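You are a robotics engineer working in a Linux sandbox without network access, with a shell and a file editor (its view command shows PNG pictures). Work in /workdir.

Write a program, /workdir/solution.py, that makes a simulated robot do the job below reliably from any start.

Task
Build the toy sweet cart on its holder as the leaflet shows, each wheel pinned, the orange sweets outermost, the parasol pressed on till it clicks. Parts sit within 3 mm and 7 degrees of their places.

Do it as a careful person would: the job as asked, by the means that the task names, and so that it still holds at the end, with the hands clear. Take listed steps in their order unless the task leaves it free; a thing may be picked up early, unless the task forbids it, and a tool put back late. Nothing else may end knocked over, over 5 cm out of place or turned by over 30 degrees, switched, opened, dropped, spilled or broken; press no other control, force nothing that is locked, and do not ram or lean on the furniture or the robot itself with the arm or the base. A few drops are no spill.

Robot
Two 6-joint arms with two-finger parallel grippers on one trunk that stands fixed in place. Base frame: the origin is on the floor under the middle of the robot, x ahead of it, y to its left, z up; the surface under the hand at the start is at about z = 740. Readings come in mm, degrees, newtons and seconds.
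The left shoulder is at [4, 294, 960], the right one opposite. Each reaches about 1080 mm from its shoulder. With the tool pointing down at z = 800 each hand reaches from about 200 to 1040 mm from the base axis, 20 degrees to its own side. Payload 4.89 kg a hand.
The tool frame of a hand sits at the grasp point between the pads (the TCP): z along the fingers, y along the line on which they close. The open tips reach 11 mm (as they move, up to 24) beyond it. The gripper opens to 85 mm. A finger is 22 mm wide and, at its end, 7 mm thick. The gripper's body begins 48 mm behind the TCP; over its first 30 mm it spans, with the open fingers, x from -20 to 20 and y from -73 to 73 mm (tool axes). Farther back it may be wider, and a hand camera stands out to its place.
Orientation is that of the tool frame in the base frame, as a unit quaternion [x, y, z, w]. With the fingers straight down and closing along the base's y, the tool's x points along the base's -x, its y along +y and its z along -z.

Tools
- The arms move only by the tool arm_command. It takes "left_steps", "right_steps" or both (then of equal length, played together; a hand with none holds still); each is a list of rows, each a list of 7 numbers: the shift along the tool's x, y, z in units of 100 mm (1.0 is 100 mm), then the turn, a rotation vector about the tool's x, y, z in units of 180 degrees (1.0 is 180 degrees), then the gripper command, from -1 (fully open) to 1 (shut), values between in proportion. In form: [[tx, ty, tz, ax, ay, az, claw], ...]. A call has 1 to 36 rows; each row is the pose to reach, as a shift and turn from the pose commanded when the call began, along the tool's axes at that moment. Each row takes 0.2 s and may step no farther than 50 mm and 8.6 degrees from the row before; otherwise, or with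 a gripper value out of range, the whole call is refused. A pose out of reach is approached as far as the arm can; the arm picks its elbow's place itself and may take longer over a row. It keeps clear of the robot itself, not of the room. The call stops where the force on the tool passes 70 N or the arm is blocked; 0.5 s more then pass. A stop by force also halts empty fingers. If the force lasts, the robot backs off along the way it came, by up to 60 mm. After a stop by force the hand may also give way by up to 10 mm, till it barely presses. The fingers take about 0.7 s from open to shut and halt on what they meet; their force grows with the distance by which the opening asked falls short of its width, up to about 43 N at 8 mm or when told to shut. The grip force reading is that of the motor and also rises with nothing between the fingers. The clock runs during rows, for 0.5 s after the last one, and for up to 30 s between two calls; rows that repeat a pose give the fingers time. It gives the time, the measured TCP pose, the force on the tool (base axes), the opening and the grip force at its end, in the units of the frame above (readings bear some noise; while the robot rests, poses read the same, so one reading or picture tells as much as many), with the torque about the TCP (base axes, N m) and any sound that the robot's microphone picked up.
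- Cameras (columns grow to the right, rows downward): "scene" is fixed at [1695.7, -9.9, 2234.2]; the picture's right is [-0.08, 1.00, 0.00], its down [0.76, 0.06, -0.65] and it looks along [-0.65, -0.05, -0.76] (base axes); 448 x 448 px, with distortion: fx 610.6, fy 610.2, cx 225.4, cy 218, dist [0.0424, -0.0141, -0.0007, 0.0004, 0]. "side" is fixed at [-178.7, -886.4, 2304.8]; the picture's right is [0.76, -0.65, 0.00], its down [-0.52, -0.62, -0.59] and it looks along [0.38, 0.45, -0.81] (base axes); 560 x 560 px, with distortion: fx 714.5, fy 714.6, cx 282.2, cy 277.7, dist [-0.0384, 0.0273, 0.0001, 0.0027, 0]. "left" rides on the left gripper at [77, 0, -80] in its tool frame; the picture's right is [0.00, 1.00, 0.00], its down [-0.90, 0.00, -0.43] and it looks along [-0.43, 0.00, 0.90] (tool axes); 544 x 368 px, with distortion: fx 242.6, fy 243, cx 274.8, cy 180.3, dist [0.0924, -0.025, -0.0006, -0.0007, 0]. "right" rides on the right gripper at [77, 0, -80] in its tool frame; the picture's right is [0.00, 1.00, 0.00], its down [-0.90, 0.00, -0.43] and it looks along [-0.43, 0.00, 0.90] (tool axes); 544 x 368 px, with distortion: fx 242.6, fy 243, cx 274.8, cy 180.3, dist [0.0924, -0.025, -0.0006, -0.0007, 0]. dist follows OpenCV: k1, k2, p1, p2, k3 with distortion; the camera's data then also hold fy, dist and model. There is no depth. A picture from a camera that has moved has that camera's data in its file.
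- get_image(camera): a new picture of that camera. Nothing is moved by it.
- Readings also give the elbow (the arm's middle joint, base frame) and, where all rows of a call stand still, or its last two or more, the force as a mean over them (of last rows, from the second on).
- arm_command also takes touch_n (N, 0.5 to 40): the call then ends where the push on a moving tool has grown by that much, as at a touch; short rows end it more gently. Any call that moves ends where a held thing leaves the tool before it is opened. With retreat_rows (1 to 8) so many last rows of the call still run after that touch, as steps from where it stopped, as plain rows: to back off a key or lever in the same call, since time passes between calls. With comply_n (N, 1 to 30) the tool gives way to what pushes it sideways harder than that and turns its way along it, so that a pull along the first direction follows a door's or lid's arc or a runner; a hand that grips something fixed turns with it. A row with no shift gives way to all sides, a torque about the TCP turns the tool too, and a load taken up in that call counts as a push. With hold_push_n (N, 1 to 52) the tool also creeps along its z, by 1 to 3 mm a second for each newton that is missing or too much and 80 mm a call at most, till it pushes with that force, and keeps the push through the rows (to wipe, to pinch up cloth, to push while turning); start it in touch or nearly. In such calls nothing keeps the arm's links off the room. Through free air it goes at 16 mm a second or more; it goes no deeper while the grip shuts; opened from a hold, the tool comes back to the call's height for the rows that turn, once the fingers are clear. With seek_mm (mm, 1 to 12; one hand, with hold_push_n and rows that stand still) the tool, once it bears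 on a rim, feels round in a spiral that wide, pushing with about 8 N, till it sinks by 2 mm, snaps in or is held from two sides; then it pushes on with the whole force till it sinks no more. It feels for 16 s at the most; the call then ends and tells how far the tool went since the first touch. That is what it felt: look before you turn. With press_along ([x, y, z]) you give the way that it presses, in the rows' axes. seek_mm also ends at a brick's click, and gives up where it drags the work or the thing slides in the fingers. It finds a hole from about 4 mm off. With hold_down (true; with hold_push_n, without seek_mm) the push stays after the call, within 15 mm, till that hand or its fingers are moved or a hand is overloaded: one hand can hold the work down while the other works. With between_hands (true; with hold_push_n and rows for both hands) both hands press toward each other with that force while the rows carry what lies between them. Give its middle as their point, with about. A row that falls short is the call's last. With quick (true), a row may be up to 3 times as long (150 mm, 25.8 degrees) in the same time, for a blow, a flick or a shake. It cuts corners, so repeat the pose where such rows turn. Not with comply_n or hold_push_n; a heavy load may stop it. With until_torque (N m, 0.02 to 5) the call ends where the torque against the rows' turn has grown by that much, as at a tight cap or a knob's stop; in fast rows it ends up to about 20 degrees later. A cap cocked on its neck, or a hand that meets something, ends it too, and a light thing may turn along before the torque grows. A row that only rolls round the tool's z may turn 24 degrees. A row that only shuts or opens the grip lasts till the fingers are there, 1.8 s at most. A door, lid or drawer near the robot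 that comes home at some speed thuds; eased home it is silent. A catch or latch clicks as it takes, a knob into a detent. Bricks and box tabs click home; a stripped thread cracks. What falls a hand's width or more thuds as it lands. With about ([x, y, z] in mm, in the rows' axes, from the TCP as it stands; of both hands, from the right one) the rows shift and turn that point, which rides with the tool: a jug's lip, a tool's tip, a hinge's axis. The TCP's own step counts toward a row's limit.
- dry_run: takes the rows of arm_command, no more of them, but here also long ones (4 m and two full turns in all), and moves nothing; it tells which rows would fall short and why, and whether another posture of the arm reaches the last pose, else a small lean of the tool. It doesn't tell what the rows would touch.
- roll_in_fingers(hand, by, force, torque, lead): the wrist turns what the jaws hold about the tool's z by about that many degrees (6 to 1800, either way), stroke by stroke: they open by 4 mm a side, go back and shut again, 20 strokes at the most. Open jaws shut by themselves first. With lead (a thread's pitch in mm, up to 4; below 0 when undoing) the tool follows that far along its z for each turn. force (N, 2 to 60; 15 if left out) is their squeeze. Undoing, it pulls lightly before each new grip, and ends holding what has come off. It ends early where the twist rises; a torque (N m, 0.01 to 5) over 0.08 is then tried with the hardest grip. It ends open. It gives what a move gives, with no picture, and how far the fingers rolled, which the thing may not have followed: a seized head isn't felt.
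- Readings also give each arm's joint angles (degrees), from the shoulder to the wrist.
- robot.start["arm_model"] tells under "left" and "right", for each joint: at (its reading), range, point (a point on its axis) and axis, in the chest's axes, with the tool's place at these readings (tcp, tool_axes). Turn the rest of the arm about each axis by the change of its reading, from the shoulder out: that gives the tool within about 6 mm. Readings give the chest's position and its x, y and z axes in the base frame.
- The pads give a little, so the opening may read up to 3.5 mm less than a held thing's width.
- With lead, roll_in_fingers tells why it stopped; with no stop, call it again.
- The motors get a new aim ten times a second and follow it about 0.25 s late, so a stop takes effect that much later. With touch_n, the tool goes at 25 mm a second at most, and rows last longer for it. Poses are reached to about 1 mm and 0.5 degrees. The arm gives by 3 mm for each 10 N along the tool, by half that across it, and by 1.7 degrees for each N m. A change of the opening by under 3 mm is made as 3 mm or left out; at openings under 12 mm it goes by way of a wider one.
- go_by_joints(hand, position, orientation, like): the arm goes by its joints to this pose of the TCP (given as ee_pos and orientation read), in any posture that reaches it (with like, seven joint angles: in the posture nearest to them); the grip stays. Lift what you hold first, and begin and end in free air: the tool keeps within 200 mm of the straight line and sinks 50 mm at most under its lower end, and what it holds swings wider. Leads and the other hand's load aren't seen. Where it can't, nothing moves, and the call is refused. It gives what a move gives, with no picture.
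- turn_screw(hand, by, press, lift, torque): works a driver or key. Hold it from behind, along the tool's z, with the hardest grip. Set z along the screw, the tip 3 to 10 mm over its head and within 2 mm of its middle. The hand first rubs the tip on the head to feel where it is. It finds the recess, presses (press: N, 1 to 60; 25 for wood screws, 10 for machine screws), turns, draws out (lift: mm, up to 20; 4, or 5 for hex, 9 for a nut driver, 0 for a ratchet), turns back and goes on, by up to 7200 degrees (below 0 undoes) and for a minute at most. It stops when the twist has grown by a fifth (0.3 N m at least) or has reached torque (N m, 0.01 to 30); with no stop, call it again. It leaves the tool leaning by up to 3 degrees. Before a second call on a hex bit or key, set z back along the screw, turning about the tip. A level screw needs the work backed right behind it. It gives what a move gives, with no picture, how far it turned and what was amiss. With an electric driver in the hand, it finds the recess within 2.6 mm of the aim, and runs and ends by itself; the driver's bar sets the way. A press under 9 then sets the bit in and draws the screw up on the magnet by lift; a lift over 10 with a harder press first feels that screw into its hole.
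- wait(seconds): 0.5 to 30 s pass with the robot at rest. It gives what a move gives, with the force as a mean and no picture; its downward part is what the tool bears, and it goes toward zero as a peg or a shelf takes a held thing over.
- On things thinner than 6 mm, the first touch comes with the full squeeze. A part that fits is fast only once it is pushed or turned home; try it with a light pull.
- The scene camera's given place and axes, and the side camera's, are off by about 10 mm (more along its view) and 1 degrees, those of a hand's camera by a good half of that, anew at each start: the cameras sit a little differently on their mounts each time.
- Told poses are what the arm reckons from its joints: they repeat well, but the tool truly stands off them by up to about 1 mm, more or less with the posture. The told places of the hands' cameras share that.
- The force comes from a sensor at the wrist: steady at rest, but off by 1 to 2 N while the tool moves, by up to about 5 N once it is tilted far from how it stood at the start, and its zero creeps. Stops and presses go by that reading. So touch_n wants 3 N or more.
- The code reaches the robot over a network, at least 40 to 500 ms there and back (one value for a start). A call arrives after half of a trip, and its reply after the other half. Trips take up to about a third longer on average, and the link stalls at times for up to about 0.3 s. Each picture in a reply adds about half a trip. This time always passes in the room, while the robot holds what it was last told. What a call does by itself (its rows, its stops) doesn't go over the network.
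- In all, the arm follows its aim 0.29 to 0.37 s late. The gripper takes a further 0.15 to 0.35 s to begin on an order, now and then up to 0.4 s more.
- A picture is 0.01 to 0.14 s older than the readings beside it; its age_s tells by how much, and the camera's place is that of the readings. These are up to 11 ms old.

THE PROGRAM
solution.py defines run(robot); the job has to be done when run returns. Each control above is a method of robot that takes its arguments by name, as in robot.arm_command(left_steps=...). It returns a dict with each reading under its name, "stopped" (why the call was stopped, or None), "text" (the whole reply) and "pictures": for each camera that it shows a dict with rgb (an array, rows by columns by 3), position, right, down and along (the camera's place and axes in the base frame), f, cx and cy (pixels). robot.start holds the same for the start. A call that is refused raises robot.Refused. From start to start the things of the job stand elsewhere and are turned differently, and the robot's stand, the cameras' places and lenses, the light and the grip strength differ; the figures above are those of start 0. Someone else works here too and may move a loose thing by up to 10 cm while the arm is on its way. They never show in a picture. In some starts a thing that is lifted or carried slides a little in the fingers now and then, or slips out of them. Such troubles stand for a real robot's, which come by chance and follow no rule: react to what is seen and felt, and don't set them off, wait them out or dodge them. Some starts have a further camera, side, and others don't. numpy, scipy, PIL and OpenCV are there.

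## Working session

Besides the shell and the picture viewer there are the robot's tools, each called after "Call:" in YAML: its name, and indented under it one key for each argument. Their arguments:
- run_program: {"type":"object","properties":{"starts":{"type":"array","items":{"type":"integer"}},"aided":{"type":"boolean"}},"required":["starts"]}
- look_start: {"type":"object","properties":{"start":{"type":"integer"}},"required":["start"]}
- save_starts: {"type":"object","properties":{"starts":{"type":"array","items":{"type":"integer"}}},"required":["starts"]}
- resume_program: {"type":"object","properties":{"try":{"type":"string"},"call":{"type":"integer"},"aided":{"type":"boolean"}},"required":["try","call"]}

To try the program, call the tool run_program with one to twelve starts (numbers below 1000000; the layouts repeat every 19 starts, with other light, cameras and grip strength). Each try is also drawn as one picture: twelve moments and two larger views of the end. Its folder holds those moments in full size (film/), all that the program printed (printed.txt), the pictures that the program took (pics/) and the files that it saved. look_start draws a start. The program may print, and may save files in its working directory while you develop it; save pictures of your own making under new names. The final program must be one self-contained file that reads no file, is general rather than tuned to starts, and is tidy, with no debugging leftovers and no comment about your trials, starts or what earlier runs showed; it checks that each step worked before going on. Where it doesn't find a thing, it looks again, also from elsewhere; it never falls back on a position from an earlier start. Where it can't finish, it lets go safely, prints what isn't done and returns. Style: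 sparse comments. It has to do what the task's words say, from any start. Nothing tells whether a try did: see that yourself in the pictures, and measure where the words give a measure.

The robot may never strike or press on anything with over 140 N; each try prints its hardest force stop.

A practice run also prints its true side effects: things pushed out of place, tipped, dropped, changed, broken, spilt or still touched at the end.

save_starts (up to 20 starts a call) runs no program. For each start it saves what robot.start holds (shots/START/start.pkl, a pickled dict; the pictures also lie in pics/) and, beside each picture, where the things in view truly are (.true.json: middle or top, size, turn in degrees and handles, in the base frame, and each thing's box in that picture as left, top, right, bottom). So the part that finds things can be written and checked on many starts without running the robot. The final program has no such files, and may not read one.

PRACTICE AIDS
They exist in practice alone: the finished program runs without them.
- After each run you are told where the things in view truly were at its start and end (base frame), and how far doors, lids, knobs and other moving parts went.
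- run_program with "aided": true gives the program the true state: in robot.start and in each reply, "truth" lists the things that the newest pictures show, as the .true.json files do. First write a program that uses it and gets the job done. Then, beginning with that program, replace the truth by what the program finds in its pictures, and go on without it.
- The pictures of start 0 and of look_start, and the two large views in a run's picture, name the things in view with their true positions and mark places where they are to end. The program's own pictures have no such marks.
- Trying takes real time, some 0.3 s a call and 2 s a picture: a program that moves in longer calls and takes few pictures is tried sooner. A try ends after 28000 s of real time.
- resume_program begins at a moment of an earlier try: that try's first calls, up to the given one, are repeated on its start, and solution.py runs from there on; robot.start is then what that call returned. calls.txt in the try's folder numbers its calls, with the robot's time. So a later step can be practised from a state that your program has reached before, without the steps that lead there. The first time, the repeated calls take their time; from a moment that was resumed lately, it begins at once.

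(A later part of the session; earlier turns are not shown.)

Call:
run_program:
  starts: [19,20,25,27,29,33,34,35,37,45,28,31]
  aided: true

```text
start 19: the program ran to its end; ended at 1182 s after 554 calls; force stops 0; side effects: none; picture: runs/012_start19/film.png
truly, at the start (base frame, mm): cart wheel middle [452.0, 360.0, 768.0], turned 121.0 degrees; brass linchpin middle [767.0, 228.0, 746.0], turned 65.0 degrees; cart wheel middle [368.0, 234.0, 768.0], turned 7.0 degrees; brass linchpin middle [518.0, 24.0, 746.0], turned 143.0 degrees; cart wheel middle [718.0, -514.0, 768.0], turned 9.0 degrees; brass linchpin middle [476.0, -131.0, 746.0], turned -30.0 degrees; cart wheel middle [415.0, -452.0, 768.0], turned 146.0 degrees; brass linchpin middle [729.0, -166.0, 746.0], turned 59.0 degrees; long cart board middle [752.0, 97.0, 756.0], turned -106.0 degrees; long cart board middle [538.0, 137.0, 756.0], turned -77.0 degrees; short cart board middle [583.0, 33.0, 756.0], turned 171.0 degrees; short cart board middle [658.0, -94.0, 756.0], turned 170.0 degrees; orange plaster sweet middle [548.0, -200.0, 761.0], turned -9.0 degrees; white plaster sweet middle [484.0, -46.0, 761.0], turned -168.0 degrees; white plaster sweet middle [650.0, 54.0, 761.0], turned 141.0 degrees; orange plaster sweet middle [603.0, -354.0, 761.0], turned 5.0 degrees
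truly, at the end (base frame, mm): cart wheel middle [518.0, -4.0, 794.0], turned -90.0 degrees; brass linchpin middle [634.0, 15.0, 803.0], turned 12.0 degrees; cart wheel middle [634.0, -3.0, 794.0], turned 90.0 degrees; brass linchpin middle [517.0, -156.0, 803.0], turned 171.0 degrees; cart wheel middle [634.0, -137.0, 794.0], turned -90.0 degrees; brass linchpin middle [518.0, 16.0, 803.0], turned -9.0 degrees; cart wheel middle [518.0, -136.0, 794.0], turned -90.0 degrees; brass linchpin middle [633.0, -156.0, 803.0], turned -177.0 degrees; long cart board middle [577.0, -34.0, 828.0], turned 0.0 degrees; long cart board middle [576.0, -107.0, 828.0], turned 180.0 degrees; short cart board middle [667.0, -70.0, 828.0], turned -90.0 degrees; short cart board middle [484.0, -71.0, 828.0], turned 91.0 degrees; orange plaster sweet middle [512.0, -70.0, 833.0], turned 41.0 degrees; white plaster sweet middle [546.0, -70.0, 833.0], turned -160.0 degrees; white plaster sweet middle [606.0, -71.0, 833.0], turned 36.0 degrees; orange plaster sweet middle [641.0, -70.0, 833.0], turned 112.0 degrees
real 1461 cpu 111

start 20: the program ran to its end; ended at 1205 s after 538 calls; force stops 0; side effects: none; picture: runs/012_start20/film.png
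truly, at the start (base frame, mm): cart wheel middle [608.0, 503.0, 768.0], turned 98.0 degrees; brass linchpin middle [680.0, 30.0, 746.0], turned -162.0 degrees; cart wheel middle [394.0, 298.0, 768.0], turned -166.0 degrees; brass linchpin middle [492.0, 56.0, 746.0], turned 153.0 degrees; cart wheel middle [382.0, -67.0, 768.0], turned -170.0 degrees; brass linchpin middle [553.0, -26.0, 746.0], turned -178.0 degrees; cart wheel middle [735.0, -254.0, 768.0], turned -164.0 degrees; brass linchpin middle [441.0, 49.0, 746.0], turned 34.0 degrees; long cart board middle [418.0, 145.0, 756.0], turned 123.0 degrees; long cart board middle [743.0, 286.0, 756.0], turned -88.0 degrees; short cart board middle [772.0, 407.0, 756.0], turned 119.0 degrees; short cart board middle [550.0, 233.0, 756.0], turned 34.0 degrees; orange plaster sweet middle [622.0, 180.0, 761.0], turned -16.0 degrees; white plaster sweet middle [499.0, -57.0, 761.0], turned -174.0 degrees; white plaster sweet middle [586.0, -88.0, 761.0], turned -102.0 degrees; orange plaster sweet middle [718.0, -79.0, 761.0], turned -15.0 degrees
truly, at the end (base frame, mm): cart wheel middle [633.0, 146.0, 794.0], turned 90.0 degrees; brass linchpin middle [517.0, 165.0, 803.0], turned -12.0 degrees; cart wheel middle [518.0, 147.0, 794.0], turned -91.0 degrees; brass linchpin middle [516.0, -6.0, 803.0], turned 170.0 degrees; cart wheel middle [517.0, 13.0, 794.0], turned 90.0 degrees; brass linchpin middle [634.0, 165.0, 803.0], turned 4.0 degrees; cart wheel middle [633.0, 12.0, 794.0], turned 90.0 degrees; brass linchpin middle [633.0, -6.0, 803.0], turned 173.0 degrees; long cart board middle [575.0, 43.0, 828.0], turned 0.0 degrees; long cart board middle [575.0, 117.0, 828.0], turned 0.0 degrees;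 short cart board middle [667.0, 80.0, 828.0], turned -91.0 degrees; short cart board middle [484.0, 81.0, 828.0], turned 90.0 degrees; orange plaster sweet middle [511.0, 80.0, 833.0], turned 47.0 degrees; white plaster sweet middle [545.0, 80.0, 833.0], turned 123.0 degrees; white plaster sweet middle [605.0, 80.0, 833.0], turned 5.0 degrees; orange plaster sweet middle [639.0, 80.0, 833.0], turned 69.0 degrees
real 1412 cpu 103

start 25: the program ran to its end; ended at 1191 s after 608 calls; force stops 0; side effects: none; picture: runs/012_start25/film.png
truly, at the start (base frame, mm): cart wheel middle [419.0, -90.0, 768.0], turned 81.0 degrees; brass linchpin middle [629.0, 53.0, 746.0], turned 50.0 degrees; cart wheel middle [481.0, 395.0, 768.0], turned -164.0 degrees; brass linchpin middle [486.0, -54.0, 746.0], turned 159.0 degrees; cart wheel middle [498.0, -397.0, 768.0], turned 45.0 degrees; brass linchpin middle [582.0, -373.0, 746.0], turned -67.0 degrees; cart wheel middle [407.0, -367.0, 768.0], turned 101.0 degrees; brass linchpin middle [667.0, -145.0, 746.0], turned 39.0 degrees; long cart board middle [715.0, 160.0, 756.0], turned 35.0 degrees; long cart board middle [388.0, 239.0, 756.0], turned 94.0 degrees; short cart board middle [539.0, 107.0, 756.0], turned -153.0 degrees; short cart board middle [760.0, 52.0, 756.0], turned -164.0 degrees; orange plaster sweet middle [425.0, -142.0, 761.0], turned -96.0 degrees; white plaster sweet middle [734.0, -194.0, 761.0], turned 102.0 degrees; white plaster sweet middle [625.0, -235.0, 761.0], turned 176.0 degrees; orange plaster sweet middle [608.0, -149.0, 761.0], turned 103.0 degrees
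truly, at the end (base frame, mm): cart wheel middle [516.0, -88.0, 794.0], turned 89.0 degrees; cart wheel middle [517.0, 46.0, 794.0], turned -90.0 degrees; brass linchpin middle [632.0, 64.0, 803.0], turned 29.0 degrees; cart wheel middle [633.0, -88.0, 794.0], turned -90.0 degrees; brass linchpin middle [516.0, -106.0, 803.0], turned 180.0 degrees; cart wheel middle [633.0, 46.0, 794.0], turned 90.0 degrees; brass linchpin middle [633.0, -106.0, 803.0], turned 171.0 degrees; long cart board middle [575.0, 16.0, 828.0], turned -180.0 degrees; long cart board middle [374.0, 237.0, 744.0], turned 95.0 degrees; short cart board middle [482.0, -21.0, 828.0], turned -90.0 degrees; short cart board middle [666.0, -21.0, 828.0], turned -90.0 degrees; orange plaster sweet middle [510.0, -20.0, 833.0], turned 25.0 degrees; white plaster sweet middle [605.0, -21.0, 833.0], turned 87.0 degrees; white plaster sweet middle [545.0, -20.0, 833.0], turned -77.0 degrees; orange plaster sweet middle [638.0, -21.0, 833.0], turned -21.0 degrees; parasol pole middle [555.0, -308.0, 809.0], turned -101.0 degrees
202 The wheel isn't in its seat.
342 The pin: it isn't in the fingers.
540 The long board: it doesn't go in.
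585 The long board: it slipped out.
607 Stopped: no way to fit a long board
608 Not done: the long board at [  0. -37.] on the cart.
608 Not done: the pole at [0. 0.] on the cart.
608 Not done: the parasol at [0. 0.] on the cart.
real 1518 cpu 113

start 27: the program ran to its end; ended at 2947 s after 876 calls; force stops 0; side effects: none; picture: runs/012_start27/film.png
truly, at the start (base frame, mm): cart wheel middle [497.0, 234.0, 768.0], turned -108.0 degrees; brass linchpin middle [634.0, -6.0, 746.0], turned -166.0 degrees; cart wheel middle [504.0, 319.0, 768.0], turned -153.0 degrees; brass linchpin middle [597.0, 38.0, 746.0], turned -77.0 degrees; cart wheel middle [796.0, -54.0, 768.0], turned -176.0 degrees; brass linchpin middle [664.0, -354.0, 746.0], turned -35.0 degrees; cart wheel middle [485.0, 96.0, 768.0], turned -79.0 degrees; brass linchpin middle [561.0, -4.0, 746.0], turned 133.0 degrees; long cart board middle [540.0, 115.0, 756.0], turned -94.0 degrees; long cart board middle [735.0, 545.0, 756.0], turned -2.0 degrees; short cart board middle [876.0, 167.0, 756.0], turned -45.0 degrees; short cart board middle [833.0, 450.0, 756.0], turned 64.0 degrees; orange plaster sweet middle [635.0, 265.0, 761.0], turned 53.0 degrees; white plaster sweet middle [810.0, 73.0, 761.0], turned 116.0 degrees; white plaster sweet middle [772.0, 156.0, 761.0], turned 21.0 degrees; orange plaster sweet middle [741.0, -25.0, 761.0], turned 179.0 degrees
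truly, at the end (base frame, mm): cart wheel middle [497.0, 234.0, 768.0], turned -108.0 degrees; brass linchpin middle [634.0, -6.0, 746.0], turned -166.0 degrees; cart wheel middle [504.0, 319.0, 768.0], turned -153.0 degrees; brass linchpin middle [597.0, 38.0, 746.0], turned -77.0 degrees; cart wheel middle [796.0, -54.0, 768.0], turned -176.0 degrees; brass linchpin middle [664.0, -354.0, 746.0], turned -35.0 degrees; cart wheel middle [485.0, 96.0, 768.0], turned -79.0 degrees; brass linchpin middle [561.0, -4.0, 746.0], turned 133.0 degrees; long cart board middle [540.0, 115.0, 756.0], turned -94.0 degrees; long cart board middle [735.0, 545.0, 756.0], turned -2.0 degrees; short cart board middle [876.0, 167.0, 756.0], turned -45.0 degrees; short cart board middle [833.0, 450.0, 756.0], turned 64.0 degrees; orange plaster sweet middle [635.0, 265.0, 761.0], turned 53.0 degrees; white plaster sweet middle [810.0, 73.0, 761.0], turned 116.0 degrees; white plaster sweet middle [772.0, 156.0, 761.0], turned 21.0 degrees; orange plaster sweet middle [741.0, -25.0, 761.0], turned 179.0 degrees
78 The long board: no free way.
392 The long board: no free way.
400 The long board: no free way.
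414 The long board: no free way.
422 The long board: no free way.
436 The long board: no free way.
444 The long board: no free way.
458 The long board: no free way.
466 The long board: no free way.
480 The long board: no free way.
488 The long board: no free way.
502 The long board: no free way.
510 The long board: no free way.
524 The long board: no free way.
532 The long board: no free way.
546 The long board: no free way.
554 The long board: no free way.
568 The long board: no free way.
576 The long board: no free way.
590 The long board: no free way.
598 The long board: no free way.
612 The long board: no free way.
620 The long board: no free way.
634 The long board: no free way.
642 The long board: no free way.
656 The long board: no free way.
664 The long board: no free way.
678 The long board: no free way.
686 The long board: no free way.
700 The long board: no free way.
708 The long board: no free way.
722 The long board: no free way.
730 The long board: no free way.
744 The long board: no free way.
752 The long board: no free way.
766 The long board: no free way.
774 The long board: no free way.
788 The long board: no free way.
796 The long board: no free way.
810 The long board: no free way.
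818 The long board: no free way.
832 The long board: no free way.
840 The long board: no free way.
854 The long board: no free way.
862 The long board: no free way.
876 Stopped: too many things went wrong
876 Not done: the wheel at [-58. -66.] on the cart.
876 Not done: the wheel at [-58.  66.] on the cart.
876 Not done: the wheel at [ 58. -66.] on the cart.
876 Not done: the wheel at [58. 66.] on the cart.
876 Not done: the pin at [-58. -86.] on the cart.
876 Not done: the pin at [-58.  86.] on the cart.
876 Not done: the pin at [ 58. -86.] on the cart.
876 Not done: the pin at [58. 86.] on the cart.
876 Not done: the short board at [-92.   0.] on the cart.
876 Not done: the short board at [92.  0.] on the cart.
876 Not done: the white sweet at [-30.   0.] on the cart.
876 Not done: the white sweet at [30.  0.] on the cart.
876 Not done: the orange sweet at [-64.   0.] on the cart.
876 Not done: the orange sweet at [64.  0.] on the cart.
876 Not done: the long board at [  0. -37.] on the cart.
876 Not done: the long board at [ 0. 37.] on the cart.
876 Not done: the pole at [0. 0.] on the cart.
876 Not done: the parasol at [0. 0.] on the cart.
real 3888 cpu 1389

start 29: the program ran to its end; ended at 996 s after 534 calls; force stops 0; side effects: none; picture: runs/012_start29/film.png
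truly, at the start (base frame, mm): cart wheel middle [662.0, 175.0, 768.0], turned 3.0 degrees; brass linchpin middle [605.0, -63.0, 746.0], turned -101.0 degrees; cart wheel middle [555.0, 196.0, 768.0], turned -39.0 degrees; brass linchpin middle [807.0, -23.0, 746.0], turned 55.0 degrees; cart wheel middle [702.0, -211.0, 768.0], turned 105.0 degrees; brass linchpin middle [680.0, -58.0, 746.0], turned -70.0 degrees; cart wheel middle [836.0, -193.0, 768.0], turned -150.0 degrees; brass linchpin middle [623.0, -332.0, 746.0], turned -147.0 degrees; long cart board middle [906.0, 375.0, 756.0], turned -70.0 degrees; long cart board middle [760.0, 279.0, 765.0], turned -87.0 degrees; short cart board middle [882.0, 226.0, 756.0], turned 3.0 degrees; short cart board middle [807.0, 459.0, 756.0], turned 150.0 degrees; orange plaster sweet middle [746.0, 117.0, 761.0], turned -71.0 degrees; white plaster sweet middle [874.0, 27.0, 761.0], turned -96.0 degrees; white plaster sweet middle [561.0, 29.0, 761.0], turned -124.0 degrees; orange plaster sweet middle [901.0, 86.0, 761.0], turned -52.0 degrees
truly, at the end (base frame, mm): cart wheel middle [666.0, -37.0, 794.0], turned -90.0 degrees; brass linchpin middle [667.0, -55.0, 803.0], turned 172.0 degrees; cart wheel middle [782.0, 97.0, 794.0], turned -90.0 degrees; brass linchpin middle [782.0, -55.0, 803.0], turned -171.0 degrees; cart wheel middle [666.0, 96.0, 794.0], turned -90.0 degrees; brass linchpin middle [666.0, 115.0, 803.0], turned 9.0 degrees; cart wheel middle [782.0, -37.0, 794.0], turned -90.0 degrees; brass linchpin middle [782.0, 116.0, 803.0], turned 6.0 degrees; long cart board middle [724.0, -7.0, 828.0], turned 0.0 degrees; long cart board middle [724.0, 66.0, 828.0], turned 0.0 degrees;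 short cart board middle [632.0, 30.0, 828.0], turned -90.0 degrees; short cart board middle [817.0, 30.0, 828.0], turned 90.0 degrees; orange plaster sweet middle [788.0, 30.0, 833.0], turned 34.0 degrees; white plaster sweet middle [754.0, 30.0, 833.0], turned -10.0 degrees; white plaster sweet middle [695.0, 29.0, 833.0], turned -156.0 degrees; orange plaster sweet middle [660.0, 30.0, 833.0], turned 26.0 degrees
real 1253 cpu 77

start 33: the program ran to its end; ended at 1339 s after 663 calls; force stops 0; side effects: none; picture: runs/012_start33/film.png
truly, at the start (base frame, mm): cart wheel middle [857.0, 268.0, 768.0], turned -72.0 degrees; brass linchpin middle [489.0, 81.0, 746.0], turned -170.0 degrees; cart wheel middle [453.0, 432.0, 768.0], turned 177.0 degrees; brass linchpin middle [468.0, 129.0, 746.0], turned -8.0 degrees; cart wheel middle [462.0, -367.0, 768.0], turned -71.0 degrees; brass linchpin middle [649.0, 40.0, 746.0], turned -62.0 degrees; cart wheel middle [652.0, -177.0, 768.0], turned -167.0 degrees; brass linchpin middle [556.0, -187.0, 746.0], turned -51.0 degrees; long cart board middle [701.0, 269.0, 756.0], turned 95.0 degrees; long cart board middle [641.0, 144.0, 756.0], turned 3.0 degrees; short cart board middle [698.0, 435.0, 756.0], turned -111.0 degrees; short cart board middle [537.0, 343.0, 756.0], turned 80.0 degrees; orange plaster sweet middle [410.0, 71.0, 761.0], turned -83.0 degrees; white plaster sweet middle [568.0, -136.0, 761.0], turned 93.0 degrees; white plaster sweet middle [621.0, -72.0, 761.0], turned 136.0 degrees; orange plaster sweet middle [420.0, -25.0, 761.0], turned 27.0 degrees
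truly, at the end (base frame, mm): cart wheel middle [633.0, 96.0, 794.0], turned 90.0 degrees; brass linchpin middle [633.0, 114.0, 803.0], turned 48.0 degrees; cart wheel middle [517.0, 96.0, 794.0], turned -90.0 degrees; brass linchpin middle [517.0, -55.0, 803.0], turned 172.0 degrees; cart wheel middle [517.0, -37.0, 794.0], turned -90.0 degrees; brass linchpin middle [517.0, 116.0, 803.0], turned -115.0 degrees; cart wheel middle [632.0, -37.0, 794.0], turned -90.0 degrees; brass linchpin middle [632.0, -56.0, 803.0], turned -179.0 degrees; long cart board middle [575.0, -7.0, 828.0], turned 0.0 degrees; long cart board middle [575.0, 66.0, 828.0], turned 0.0 degrees; short cart board middle [666.0, 29.0, 828.0], turned 90.0 degrees; short cart board middle [483.0, 31.0, 828.0], turned 90.0 degrees; orange plaster sweet middle [510.0, 30.0, 833.0], turned -144.0 degrees; white plaster sweet middle [604.0, 29.0, 833.0], turned 172.0 degrees; white plaster sweet middle [545.0, 29.0, 833.0], turned -116.0 degrees; orange plaster sweet middle [639.0, 29.0, 833.0], turned -134.0 degrees
197 The wheel isn't in its seat.
231 The wheel isn't in its seat.
real 1671 cpu 137

start 34: the program ran to its end; ended at 983 s after 520 calls; force stops 0; side effects: none; picture: runs/012_start34/film.png
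truly, at the start (base frame, mm): cart wheel middle [643.0, 403.0, 768.0], turned -180.0 degrees; brass linchpin middle [837.0, 355.0, 746.0], turned 99.0 degrees; cart wheel middle [571.0, 335.0, 768.0], turned 77.0 degrees; brass linchpin middle [634.0, 48.0, 746.0], turned 100.0 degrees; cart wheel middle [785.0, -164.0, 768.0], turned 102.0 degrees; brass linchpin middle [696.0, -196.0, 746.0], turned -173.0 degrees; cart wheel middle [848.0, -244.0, 768.0], turned -62.0 degrees; brass linchpin middle [852.0, -152.0, 746.0], turned 10.0 degrees; long cart board middle [837.0, 204.0, 765.0], turned -82.0 degrees; long cart board middle [792.0, 198.0, 765.0], turned -82.0 degrees; short cart board middle [542.0, 201.0, 756.0], turned 60.0 degrees; short cart board middle [885.0, 16.0, 756.0], turned 58.0 degrees; orange plaster sweet middle [626.0, -56.0, 761.0], turned 97.0 degrees; white plaster sweet middle [528.0, 8.0, 761.0], turned -63.0 degrees; white plaster sweet middle [576.0, 89.0, 761.0], turned -167.0 degrees; orange plaster sweet middle [711.0, -134.0, 761.0], turned 133.0 degrees
truly, at the end (base frame, mm): cart wheel middle [783.0, 46.0, 794.0], turned -90.0 degrees; brass linchpin middle [784.0, 65.0, 803.0], turned -10.0 degrees; cart wheel middle [667.0, 46.0, 794.0], turned 90.0 degrees; brass linchpin middle [668.0, -106.0, 803.0], turned -170.0 degrees; cart wheel middle [783.0, -88.0, 794.0], turned 90.0 degrees; brass linchpin middle [668.0, 65.0, 803.0], turned -142.0 degrees; cart wheel middle [667.0, -87.0, 794.0], turned 90.0 degrees; brass linchpin middle [783.0, -106.0, 803.0], turned 153.0 degrees; long cart board middle [725.0, -58.0, 828.0], turned 0.0 degrees; long cart board middle [725.0, 16.0, 828.0], turned 0.0 degrees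; short cart board middle [633.0, -21.0, 828.0], turned -90.0 degrees; short cart board middle [818.0, -21.0, 828.0], turned 90.0 degrees; orange plaster sweet middle [789.0, -21.0, 833.0], turned 85.0 degrees; white plaster sweet middle [695.0, -21.0, 833.0], turned 36.0 degrees; white plaster sweet middle [754.0, -21.0, 833.0], turned -60.0 degrees; orange plaster sweet middle [662.0, -21.0, 833.0], turned 16.0 degrees
real 1196 cpu 56

start 35: the program ran to its end; ended at 942 s after 517 calls; force stops 0; side effects: none; picture: runs/012_start35/film.png
truly, at the start (base frame, mm): cart wheel middle [536.0, 421.0, 768.0], turned 108.0 degrees; brass linchpin middle [547.0, 480.0, 746.0], turned 49.0 degrees; cart wheel middle [624.0, 330.0, 768.0], turned -164.0 degrees; brass linchpin middle [491.0, 277.0, 746.0], turned -97.0 degrees; cart wheel middle [786.0, -68.0, 768.0], turned 17.0 degrees; brass linchpin middle [873.0, -94.0, 746.0], turned 96.0 degrees; cart wheel middle [625.0, -62.0, 768.0], turned -8.0 degrees; brass linchpin middle [546.0, -386.0, 746.0], turned 164.0 degrees; long cart board middle [830.0, 164.0, 756.0], turned -137.0 degrees; long cart board middle [642.0, 496.0, 756.0], turned 57.0 degrees; short cart board middle [619.0, 165.0, 756.0], turned -112.0 degrees; short cart board middle [825.0, 268.0, 756.0], turned 39.0 degrees; orange plaster sweet middle [700.0, -212.0, 761.0], turned 95.0 degrees; white plaster sweet middle [528.0, 35.0, 761.0], turned -132.0 degrees; white plaster sweet middle [736.0, 175.0, 761.0], turned -176.0 degrees; orange plaster sweet middle [678.0, -145.0, 761.0], turned 75.0 degrees
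truly, at the end (base frame, mm): cart wheel middle [618.0, 146.0, 794.0], turned -90.0 degrees; brass linchpin middle [618.0, 166.0, 803.0], turned -10.0 degrees; cart wheel middle [734.0, 146.0, 794.0], turned -90.0 degrees; brass linchpin middle [617.0, -5.0, 803.0], turned -178.0 degrees; cart wheel middle [734.0, 13.0, 794.0], turned 90.0 degrees; brass linchpin middle [734.0, 165.0, 803.0], turned -7.0 degrees; cart wheel middle [618.0, 14.0, 794.0], turned -90.0 degrees; brass linchpin middle [734.0, -6.0, 803.0], turned 168.0 degrees; long cart board middle [675.0, 43.0, 828.0], turned 180.0 degrees; long cart board middle [676.0, 116.0, 828.0], turned 0.0 degrees; short cart board middle [583.0, 79.0, 828.0], turned -90.0 degrees; short cart board middle [768.0, 79.0, 828.0], turned -90.0 degrees; orange plaster sweet middle [611.0, 80.0, 833.0], turned 119.0 degrees; white plaster sweet middle [706.0, 80.0, 833.0], turned 33.0 degrees; white plaster sweet middle [647.0, 80.0, 833.0], turned 62.0 degrees; orange plaster sweet middle [740.0, 80.0, 833.0], turned 125.0 degrees
real 1246 cpu 82

start 37: the program ran to its end; ended at 1141 s after 585 calls; force stops 0; side effects: none; picture: runs/012_start37/film.png
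truly, at the start (base frame, mm): cart wheel middle [442.0, 156.0, 768.0], turned -176.0 degrees; brass linchpin middle [725.0, 21.0, 746.0], turned -112.0 degrees; cart wheel middle [598.0, 137.0, 768.0], turned -69.0 degrees; brass linchpin middle [434.0, -71.0, 746.0], turned -171.0 degrees; cart wheel middle [501.0, -383.0, 768.0], turned -93.0 degrees; brass linchpin middle [622.0, -217.0, 746.0], turned 43.0 degrees; cart wheel middle [598.0, -312.0, 768.0], turned -23.0 degrees; brass linchpin middle [675.0, 62.0, 746.0], turned -11.0 degrees; long cart board middle [704.0, 282.0, 765.0], turned -83.0 degrees; long cart board middle [811.0, 225.0, 756.0], turned -108.0 degrees; short cart board middle [531.0, 369.0, 756.0], turned -62.0 degrees; short cart board middle [517.0, 112.0, 756.0], turned -177.0 degrees; orange plaster sweet middle [559.0, -109.0, 761.0], turned -126.0 degrees; white plaster sweet middle [484.0, -56.0, 761.0], turned 22.0 degrees; white plaster sweet middle [716.0, -168.0, 761.0], turned 131.0 degrees; orange plaster sweet middle [482.0, 43.0, 761.0], turned -9.0 degrees
truly, at the end (base frame, mm): cart wheel middle [684.0, 47.0, 794.0], turned -90.0 degrees; brass linchpin middle [567.0, 65.0, 803.0], turned -63.0 degrees; cart wheel middle [568.0, 46.0, 794.0], turned -90.0 degrees; brass linchpin middle [568.0, -106.0, 803.0], turned 171.0 degrees; cart wheel middle [684.0, -87.0, 794.0], turned 90.0 degrees; brass linchpin middle [684.0, -106.0, 803.0], turned 171.0 degrees; cart wheel middle [568.0, -86.0, 794.0], turned -90.0 degrees; brass linchpin middle [684.0, 65.0, 803.0], turned -83.0 degrees; long cart board middle [626.0, 17.0, 828.0], turned -180.0 degrees; long cart board middle [626.0, -58.0, 828.0], turned 0.0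 degrees; short cart board middle [718.0, -19.0, 828.0], turned 90.0 degrees; short cart board middle [534.0, -20.0, 828.0], turned 90.0 degrees; orange plaster sweet middle [690.0, -20.0, 833.0], turned -95.0 degrees; white plaster sweet middle [596.0, -20.0, 833.0], turned -147.0 degrees; white plaster sweet middle [656.0, -20.0, 833.0], turned 103.0 degrees; orange plaster sweet middle [562.0, -20.0, 833.0], turned -21.0 degrees
99 The pin: it isn't in the fingers.
217 The pin: it slipped out.
304 The pin: it slipped out.
real 1394 cpu 92

start 45: the program ran to its end; ended at 951 s after 519 calls; force stops 0; side effects: none; picture: runs/012_start45/film.png
truly, at the start (base frame, mm): cart wheel middle [458.0, -112.0, 768.0], turned -15.0 degrees; brass linchpin middle [699.0, 55.0, 746.0], turned 40.0 degrees; cart wheel middle [833.0, 312.0, 768.0], turned -146.0 degrees; brass linchpin middle [442.0, 183.0, 746.0], turned -44.0 degrees; cart wheel middle [464.0, 41.0, 768.0], turned 130.0 degrees; brass linchpin middle [617.0, -323.0, 746.0], turned 19.0 degrees; cart wheel middle [554.0, -164.0, 768.0], turned 44.0 degrees; brass linchpin middle [593.0, -370.0, 746.0], turned -44.0 degrees; long cart board middle [749.0, -12.0, 756.0], turned 81.0 degrees; long cart board middle [662.0, 407.0, 756.0], turned 42.0 degrees; short cart board middle [827.0, 222.0, 756.0], turned 179.0 degrees; short cart board middle [492.0, 349.0, 756.0], turned -69.0 degrees; orange plaster sweet middle [631.0, -177.0, 761.0], turned -104.0 degrees; white plaster sweet middle [716.0, -154.0, 761.0], turned 117.0 degrees; white plaster sweet middle [603.0, 118.0, 761.0], turned 16.0 degrees; orange plaster sweet middle [664.0, -330.0, 761.0], turned 134.0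 degrees
truly, at the end (base frame, mm): cart wheel middle [567.0, -86.0, 794.0], turned -90.0 degrees; brass linchpin middle [683.0, 66.0, 803.0], turned 42.0 degrees; cart wheel middle [682.0, 47.0, 794.0], turned 90.0 degrees; brass linchpin middle [566.0, 66.0, 803.0], turned -2.0 degrees; cart wheel middle [567.0, 47.0, 794.0], turned 90.0 degrees; brass linchpin middle [566.0, -105.0, 803.0], turned -179.0 degrees; cart wheel middle [683.0, -86.0, 794.0], turned -90.0 degrees; brass linchpin middle [682.0, -106.0, 803.0], turned -168.0 degrees; long cart board middle [624.0, -56.0, 828.0], turned 180.0 degrees; long cart board middle [624.0, 18.0, 828.0], turned -180.0 degrees; short cart board middle [716.0, -19.0, 828.0], turned 90.0 degrees; short cart board middle [532.0, -19.0, 828.0], turned 90.0 degrees; orange plaster sweet middle [689.0, -19.0, 833.0], turned -146.0 degrees; white plaster sweet middle [655.0, -19.0, 833.0], turned 132.0 degrees; white plaster sweet middle [594.0, -19.0, 833.0], turned 155.0 degrees; orange plaster sweet middle [561.0, -19.0, 833.0], turned -168.0 degrees
real 1238 cpu 77

start 28: the program ran to its end; ended at 887 s after 508 calls; force stops 0; side effects: none; picture: runs/012_start28/film.png
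truly, at the start (base frame, mm): cart wheel middle [646.0, 529.0, 768.0], turned 151.0 degrees; brass linchpin middle [643.0, 121.0, 746.0], turned 79.0 degrees; cart wheel middle [591.0, 479.0, 768.0], turned 172.0 degrees; brass linchpin middle [865.0, 223.0, 746.0], turned -123.0 degrees; cart wheel middle [517.0, 133.0, 768.0], turned -10.0 degrees; brass linchpin middle [804.0, -243.0, 746.0], turned 54.0 degrees; cart wheel middle [942.0, -188.0, 768.0], turned -142.0 degrees; brass linchpin middle [533.0, -170.0, 746.0], turned 117.0 degrees; long cart board middle [777.0, 490.0, 756.0], turned -1.0 degrees; long cart board middle [897.0, 344.0, 756.0], turned -81.0 degrees; short cart board middle [572.0, 139.0, 756.0], turned 44.0 degrees; short cart board middle [847.0, -67.0, 756.0], turned 16.0 degrees; orange plaster sweet middle [842.0, -117.0, 761.0], turned 101.0 degrees; white plaster sweet middle [558.0, -3.0, 761.0], turned 177.0 degrees; white plaster sweet middle [693.0, -124.0, 761.0], turned -164.0 degrees; orange plaster sweet middle [723.0, -239.0, 761.0], turned -107.0 degrees
truly, at the end (base frame, mm): cart wheel middle [784.0, 147.0, 794.0], turned -90.0 degrees; brass linchpin middle [785.0, 166.0, 803.0], turned -103.0 degrees; cart wheel middle [668.0, 14.0, 794.0], turned 90.0 degrees; brass linchpin middle [667.0, -5.0, 803.0], turned 155.0 degrees; cart wheel middle [668.0, 147.0, 794.0], turned 90.0 degrees; brass linchpin middle [668.0, 166.0, 803.0], turned 26.0 degrees; cart wheel middle [784.0, 14.0, 794.0], turned -90.0 degrees; brass linchpin middle [784.0, -5.0, 803.0], turned -171.0 degrees; long cart board middle [726.0, 43.0, 828.0], turned 0.0 degrees; long cart board middle [727.0, 118.0, 828.0], turned -180.0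 degrees; short cart board middle [634.0, 81.0, 828.0], turned -90.0 degrees; short cart board middle [818.0, 80.0, 828.0], turned 89.0 degrees; orange plaster sweet middle [790.0, 81.0, 833.0], turned 163.0 degrees; white plaster sweet middle [696.0, 81.0, 833.0], turned -82.0 degrees; white plaster sweet middle [756.0, 81.0, 833.0], turned -85.0 degrees; orange plaster sweet middle [662.0, 80.0, 833.0], turned -82.0 degrees
161 The pin: the hand was stopped.
real 1139 cpu 55

start 31: the program ran to its end; ended at 1075 s after 520 calls; force stops 0; side effects: none; picture: runs/012_start31/film.png
truly, at the start (base frame, mm): cart wheel middle [533.0, -74.0, 768.0], turned -41.0 degrees; brass linchpin middle [863.0, 62.0, 746.0], turned -146.0 degrees; cart wheel middle [569.0, 105.0, 768.0], turned -169.0 degrees; brass linchpin middle [887.0, 125.0, 746.0], turned 170.0 degrees; cart wheel middle [865.0, -171.0, 768.0], turned 166.0 degrees; brass linchpin middle [601.0, -116.0, 746.0], turned 122.0 degrees; cart wheel middle [580.0, -403.0, 768.0], turned 115.0 degrees; brass linchpin middle [812.0, -208.0, 746.0], turned -56.0 degrees; long cart board middle [837.0, 272.0, 765.0], turned -94.0 degrees; long cart board middle [792.0, 275.0, 765.0], turned -94.0 degrees; short cart board middle [903.0, 310.0, 756.0], turned -104.0 degrees; short cart board middle [546.0, 181.0, 756.0], turned 96.0 degrees; orange plaster sweet middle [794.0, 152.0, 761.0], turned 0.0 degrees; white plaster sweet middle [584.0, 43.0, 761.0], turned 176.0 degrees; white plaster sweet middle [771.0, -156.0, 761.0], turned -139.0 degrees; orange plaster sweet middle [771.0, 77.0, 761.0], turned -59.0 degrees
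truly, at the end (base frame, mm): cart wheel middle [666.0, -87.0, 794.0], turned -89.0 degrees; brass linchpin middle [667.0, -106.0, 803.0], turned -175.0 degrees; cart wheel middle [782.0, 46.0, 794.0], turned -90.0 degrees; brass linchpin middle [783.0, 65.0, 803.0], turned 9.0 degrees; cart wheel middle [782.0, -87.0, 794.0], turned -90.0 degrees; brass linchpin middle [666.0, 64.0, 803.0], turned 11.0 degrees; cart wheel middle [666.0, 45.0, 794.0], turned -90.0 degrees; brass linchpin middle [783.0, -106.0, 803.0], turned -171.0 degrees; long cart board middle [724.0, -58.0, 828.0], turned -180.0 degrees; long cart board middle [724.0, 16.0, 828.0], turned -180.0 degrees; short cart board middle [816.0, -21.0, 828.0], turned 90.0 degrees; short cart board middle [632.0, -21.0, 828.0], turned 90.0 degrees; orange plaster sweet middle [789.0, -20.0, 833.0], turned 52.0 degrees; white plaster sweet middle [754.0, -21.0, 833.0], turned 150.0 degrees; white plaster sweet middle [694.0, -21.0, 833.0], turned -58.0 degrees; orange plaster sweet middle [661.0, -21.0, 833.0], turned -107.0 degrees
real 1284 cpu 59
```

```bash
cd /workdir; ls; ls dev src; wc -l src/*.py; ls runs 2>/dev/null | tail -30
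```

```text
data
dev
ex
mont.py
pics
runs
shots
solution.py
src
start0
util.py
v
dev:
build.py
dims.py
draw.py
ed.py
env.py
par.sh
rec.py
record.py
replay.py
short.sh
survey0.py
t_cal.py
t_find.py
t_find2.py
t_plan.py

src:
a_geometry.py
b_hand.py
c_sight.py
d_models.py
e_world.py
f_plan.py
g_job.py
   170 src/a_geometry.py
   228 src/b_hand.py
   231 src/c_sight.py
   153 src/d_models.py
   150 src/e_world.py
   540 src/f_plan.py
   542 src/g_job.py
  2014 total
007_start15
007_start16
007_start17
007_start18
008_start12
008_start17
008_start2
008_start9
009_start3
010_start21
010_start22
010_start23
010_start24
010_start26
010_start30
010_start32
010_start36
011_start14
012_start19
012_start20
012_start25
012_start27
012_start28
012_start29
012_start31
012_start33
012_start34
012_start35
012_start37
012_start45
```

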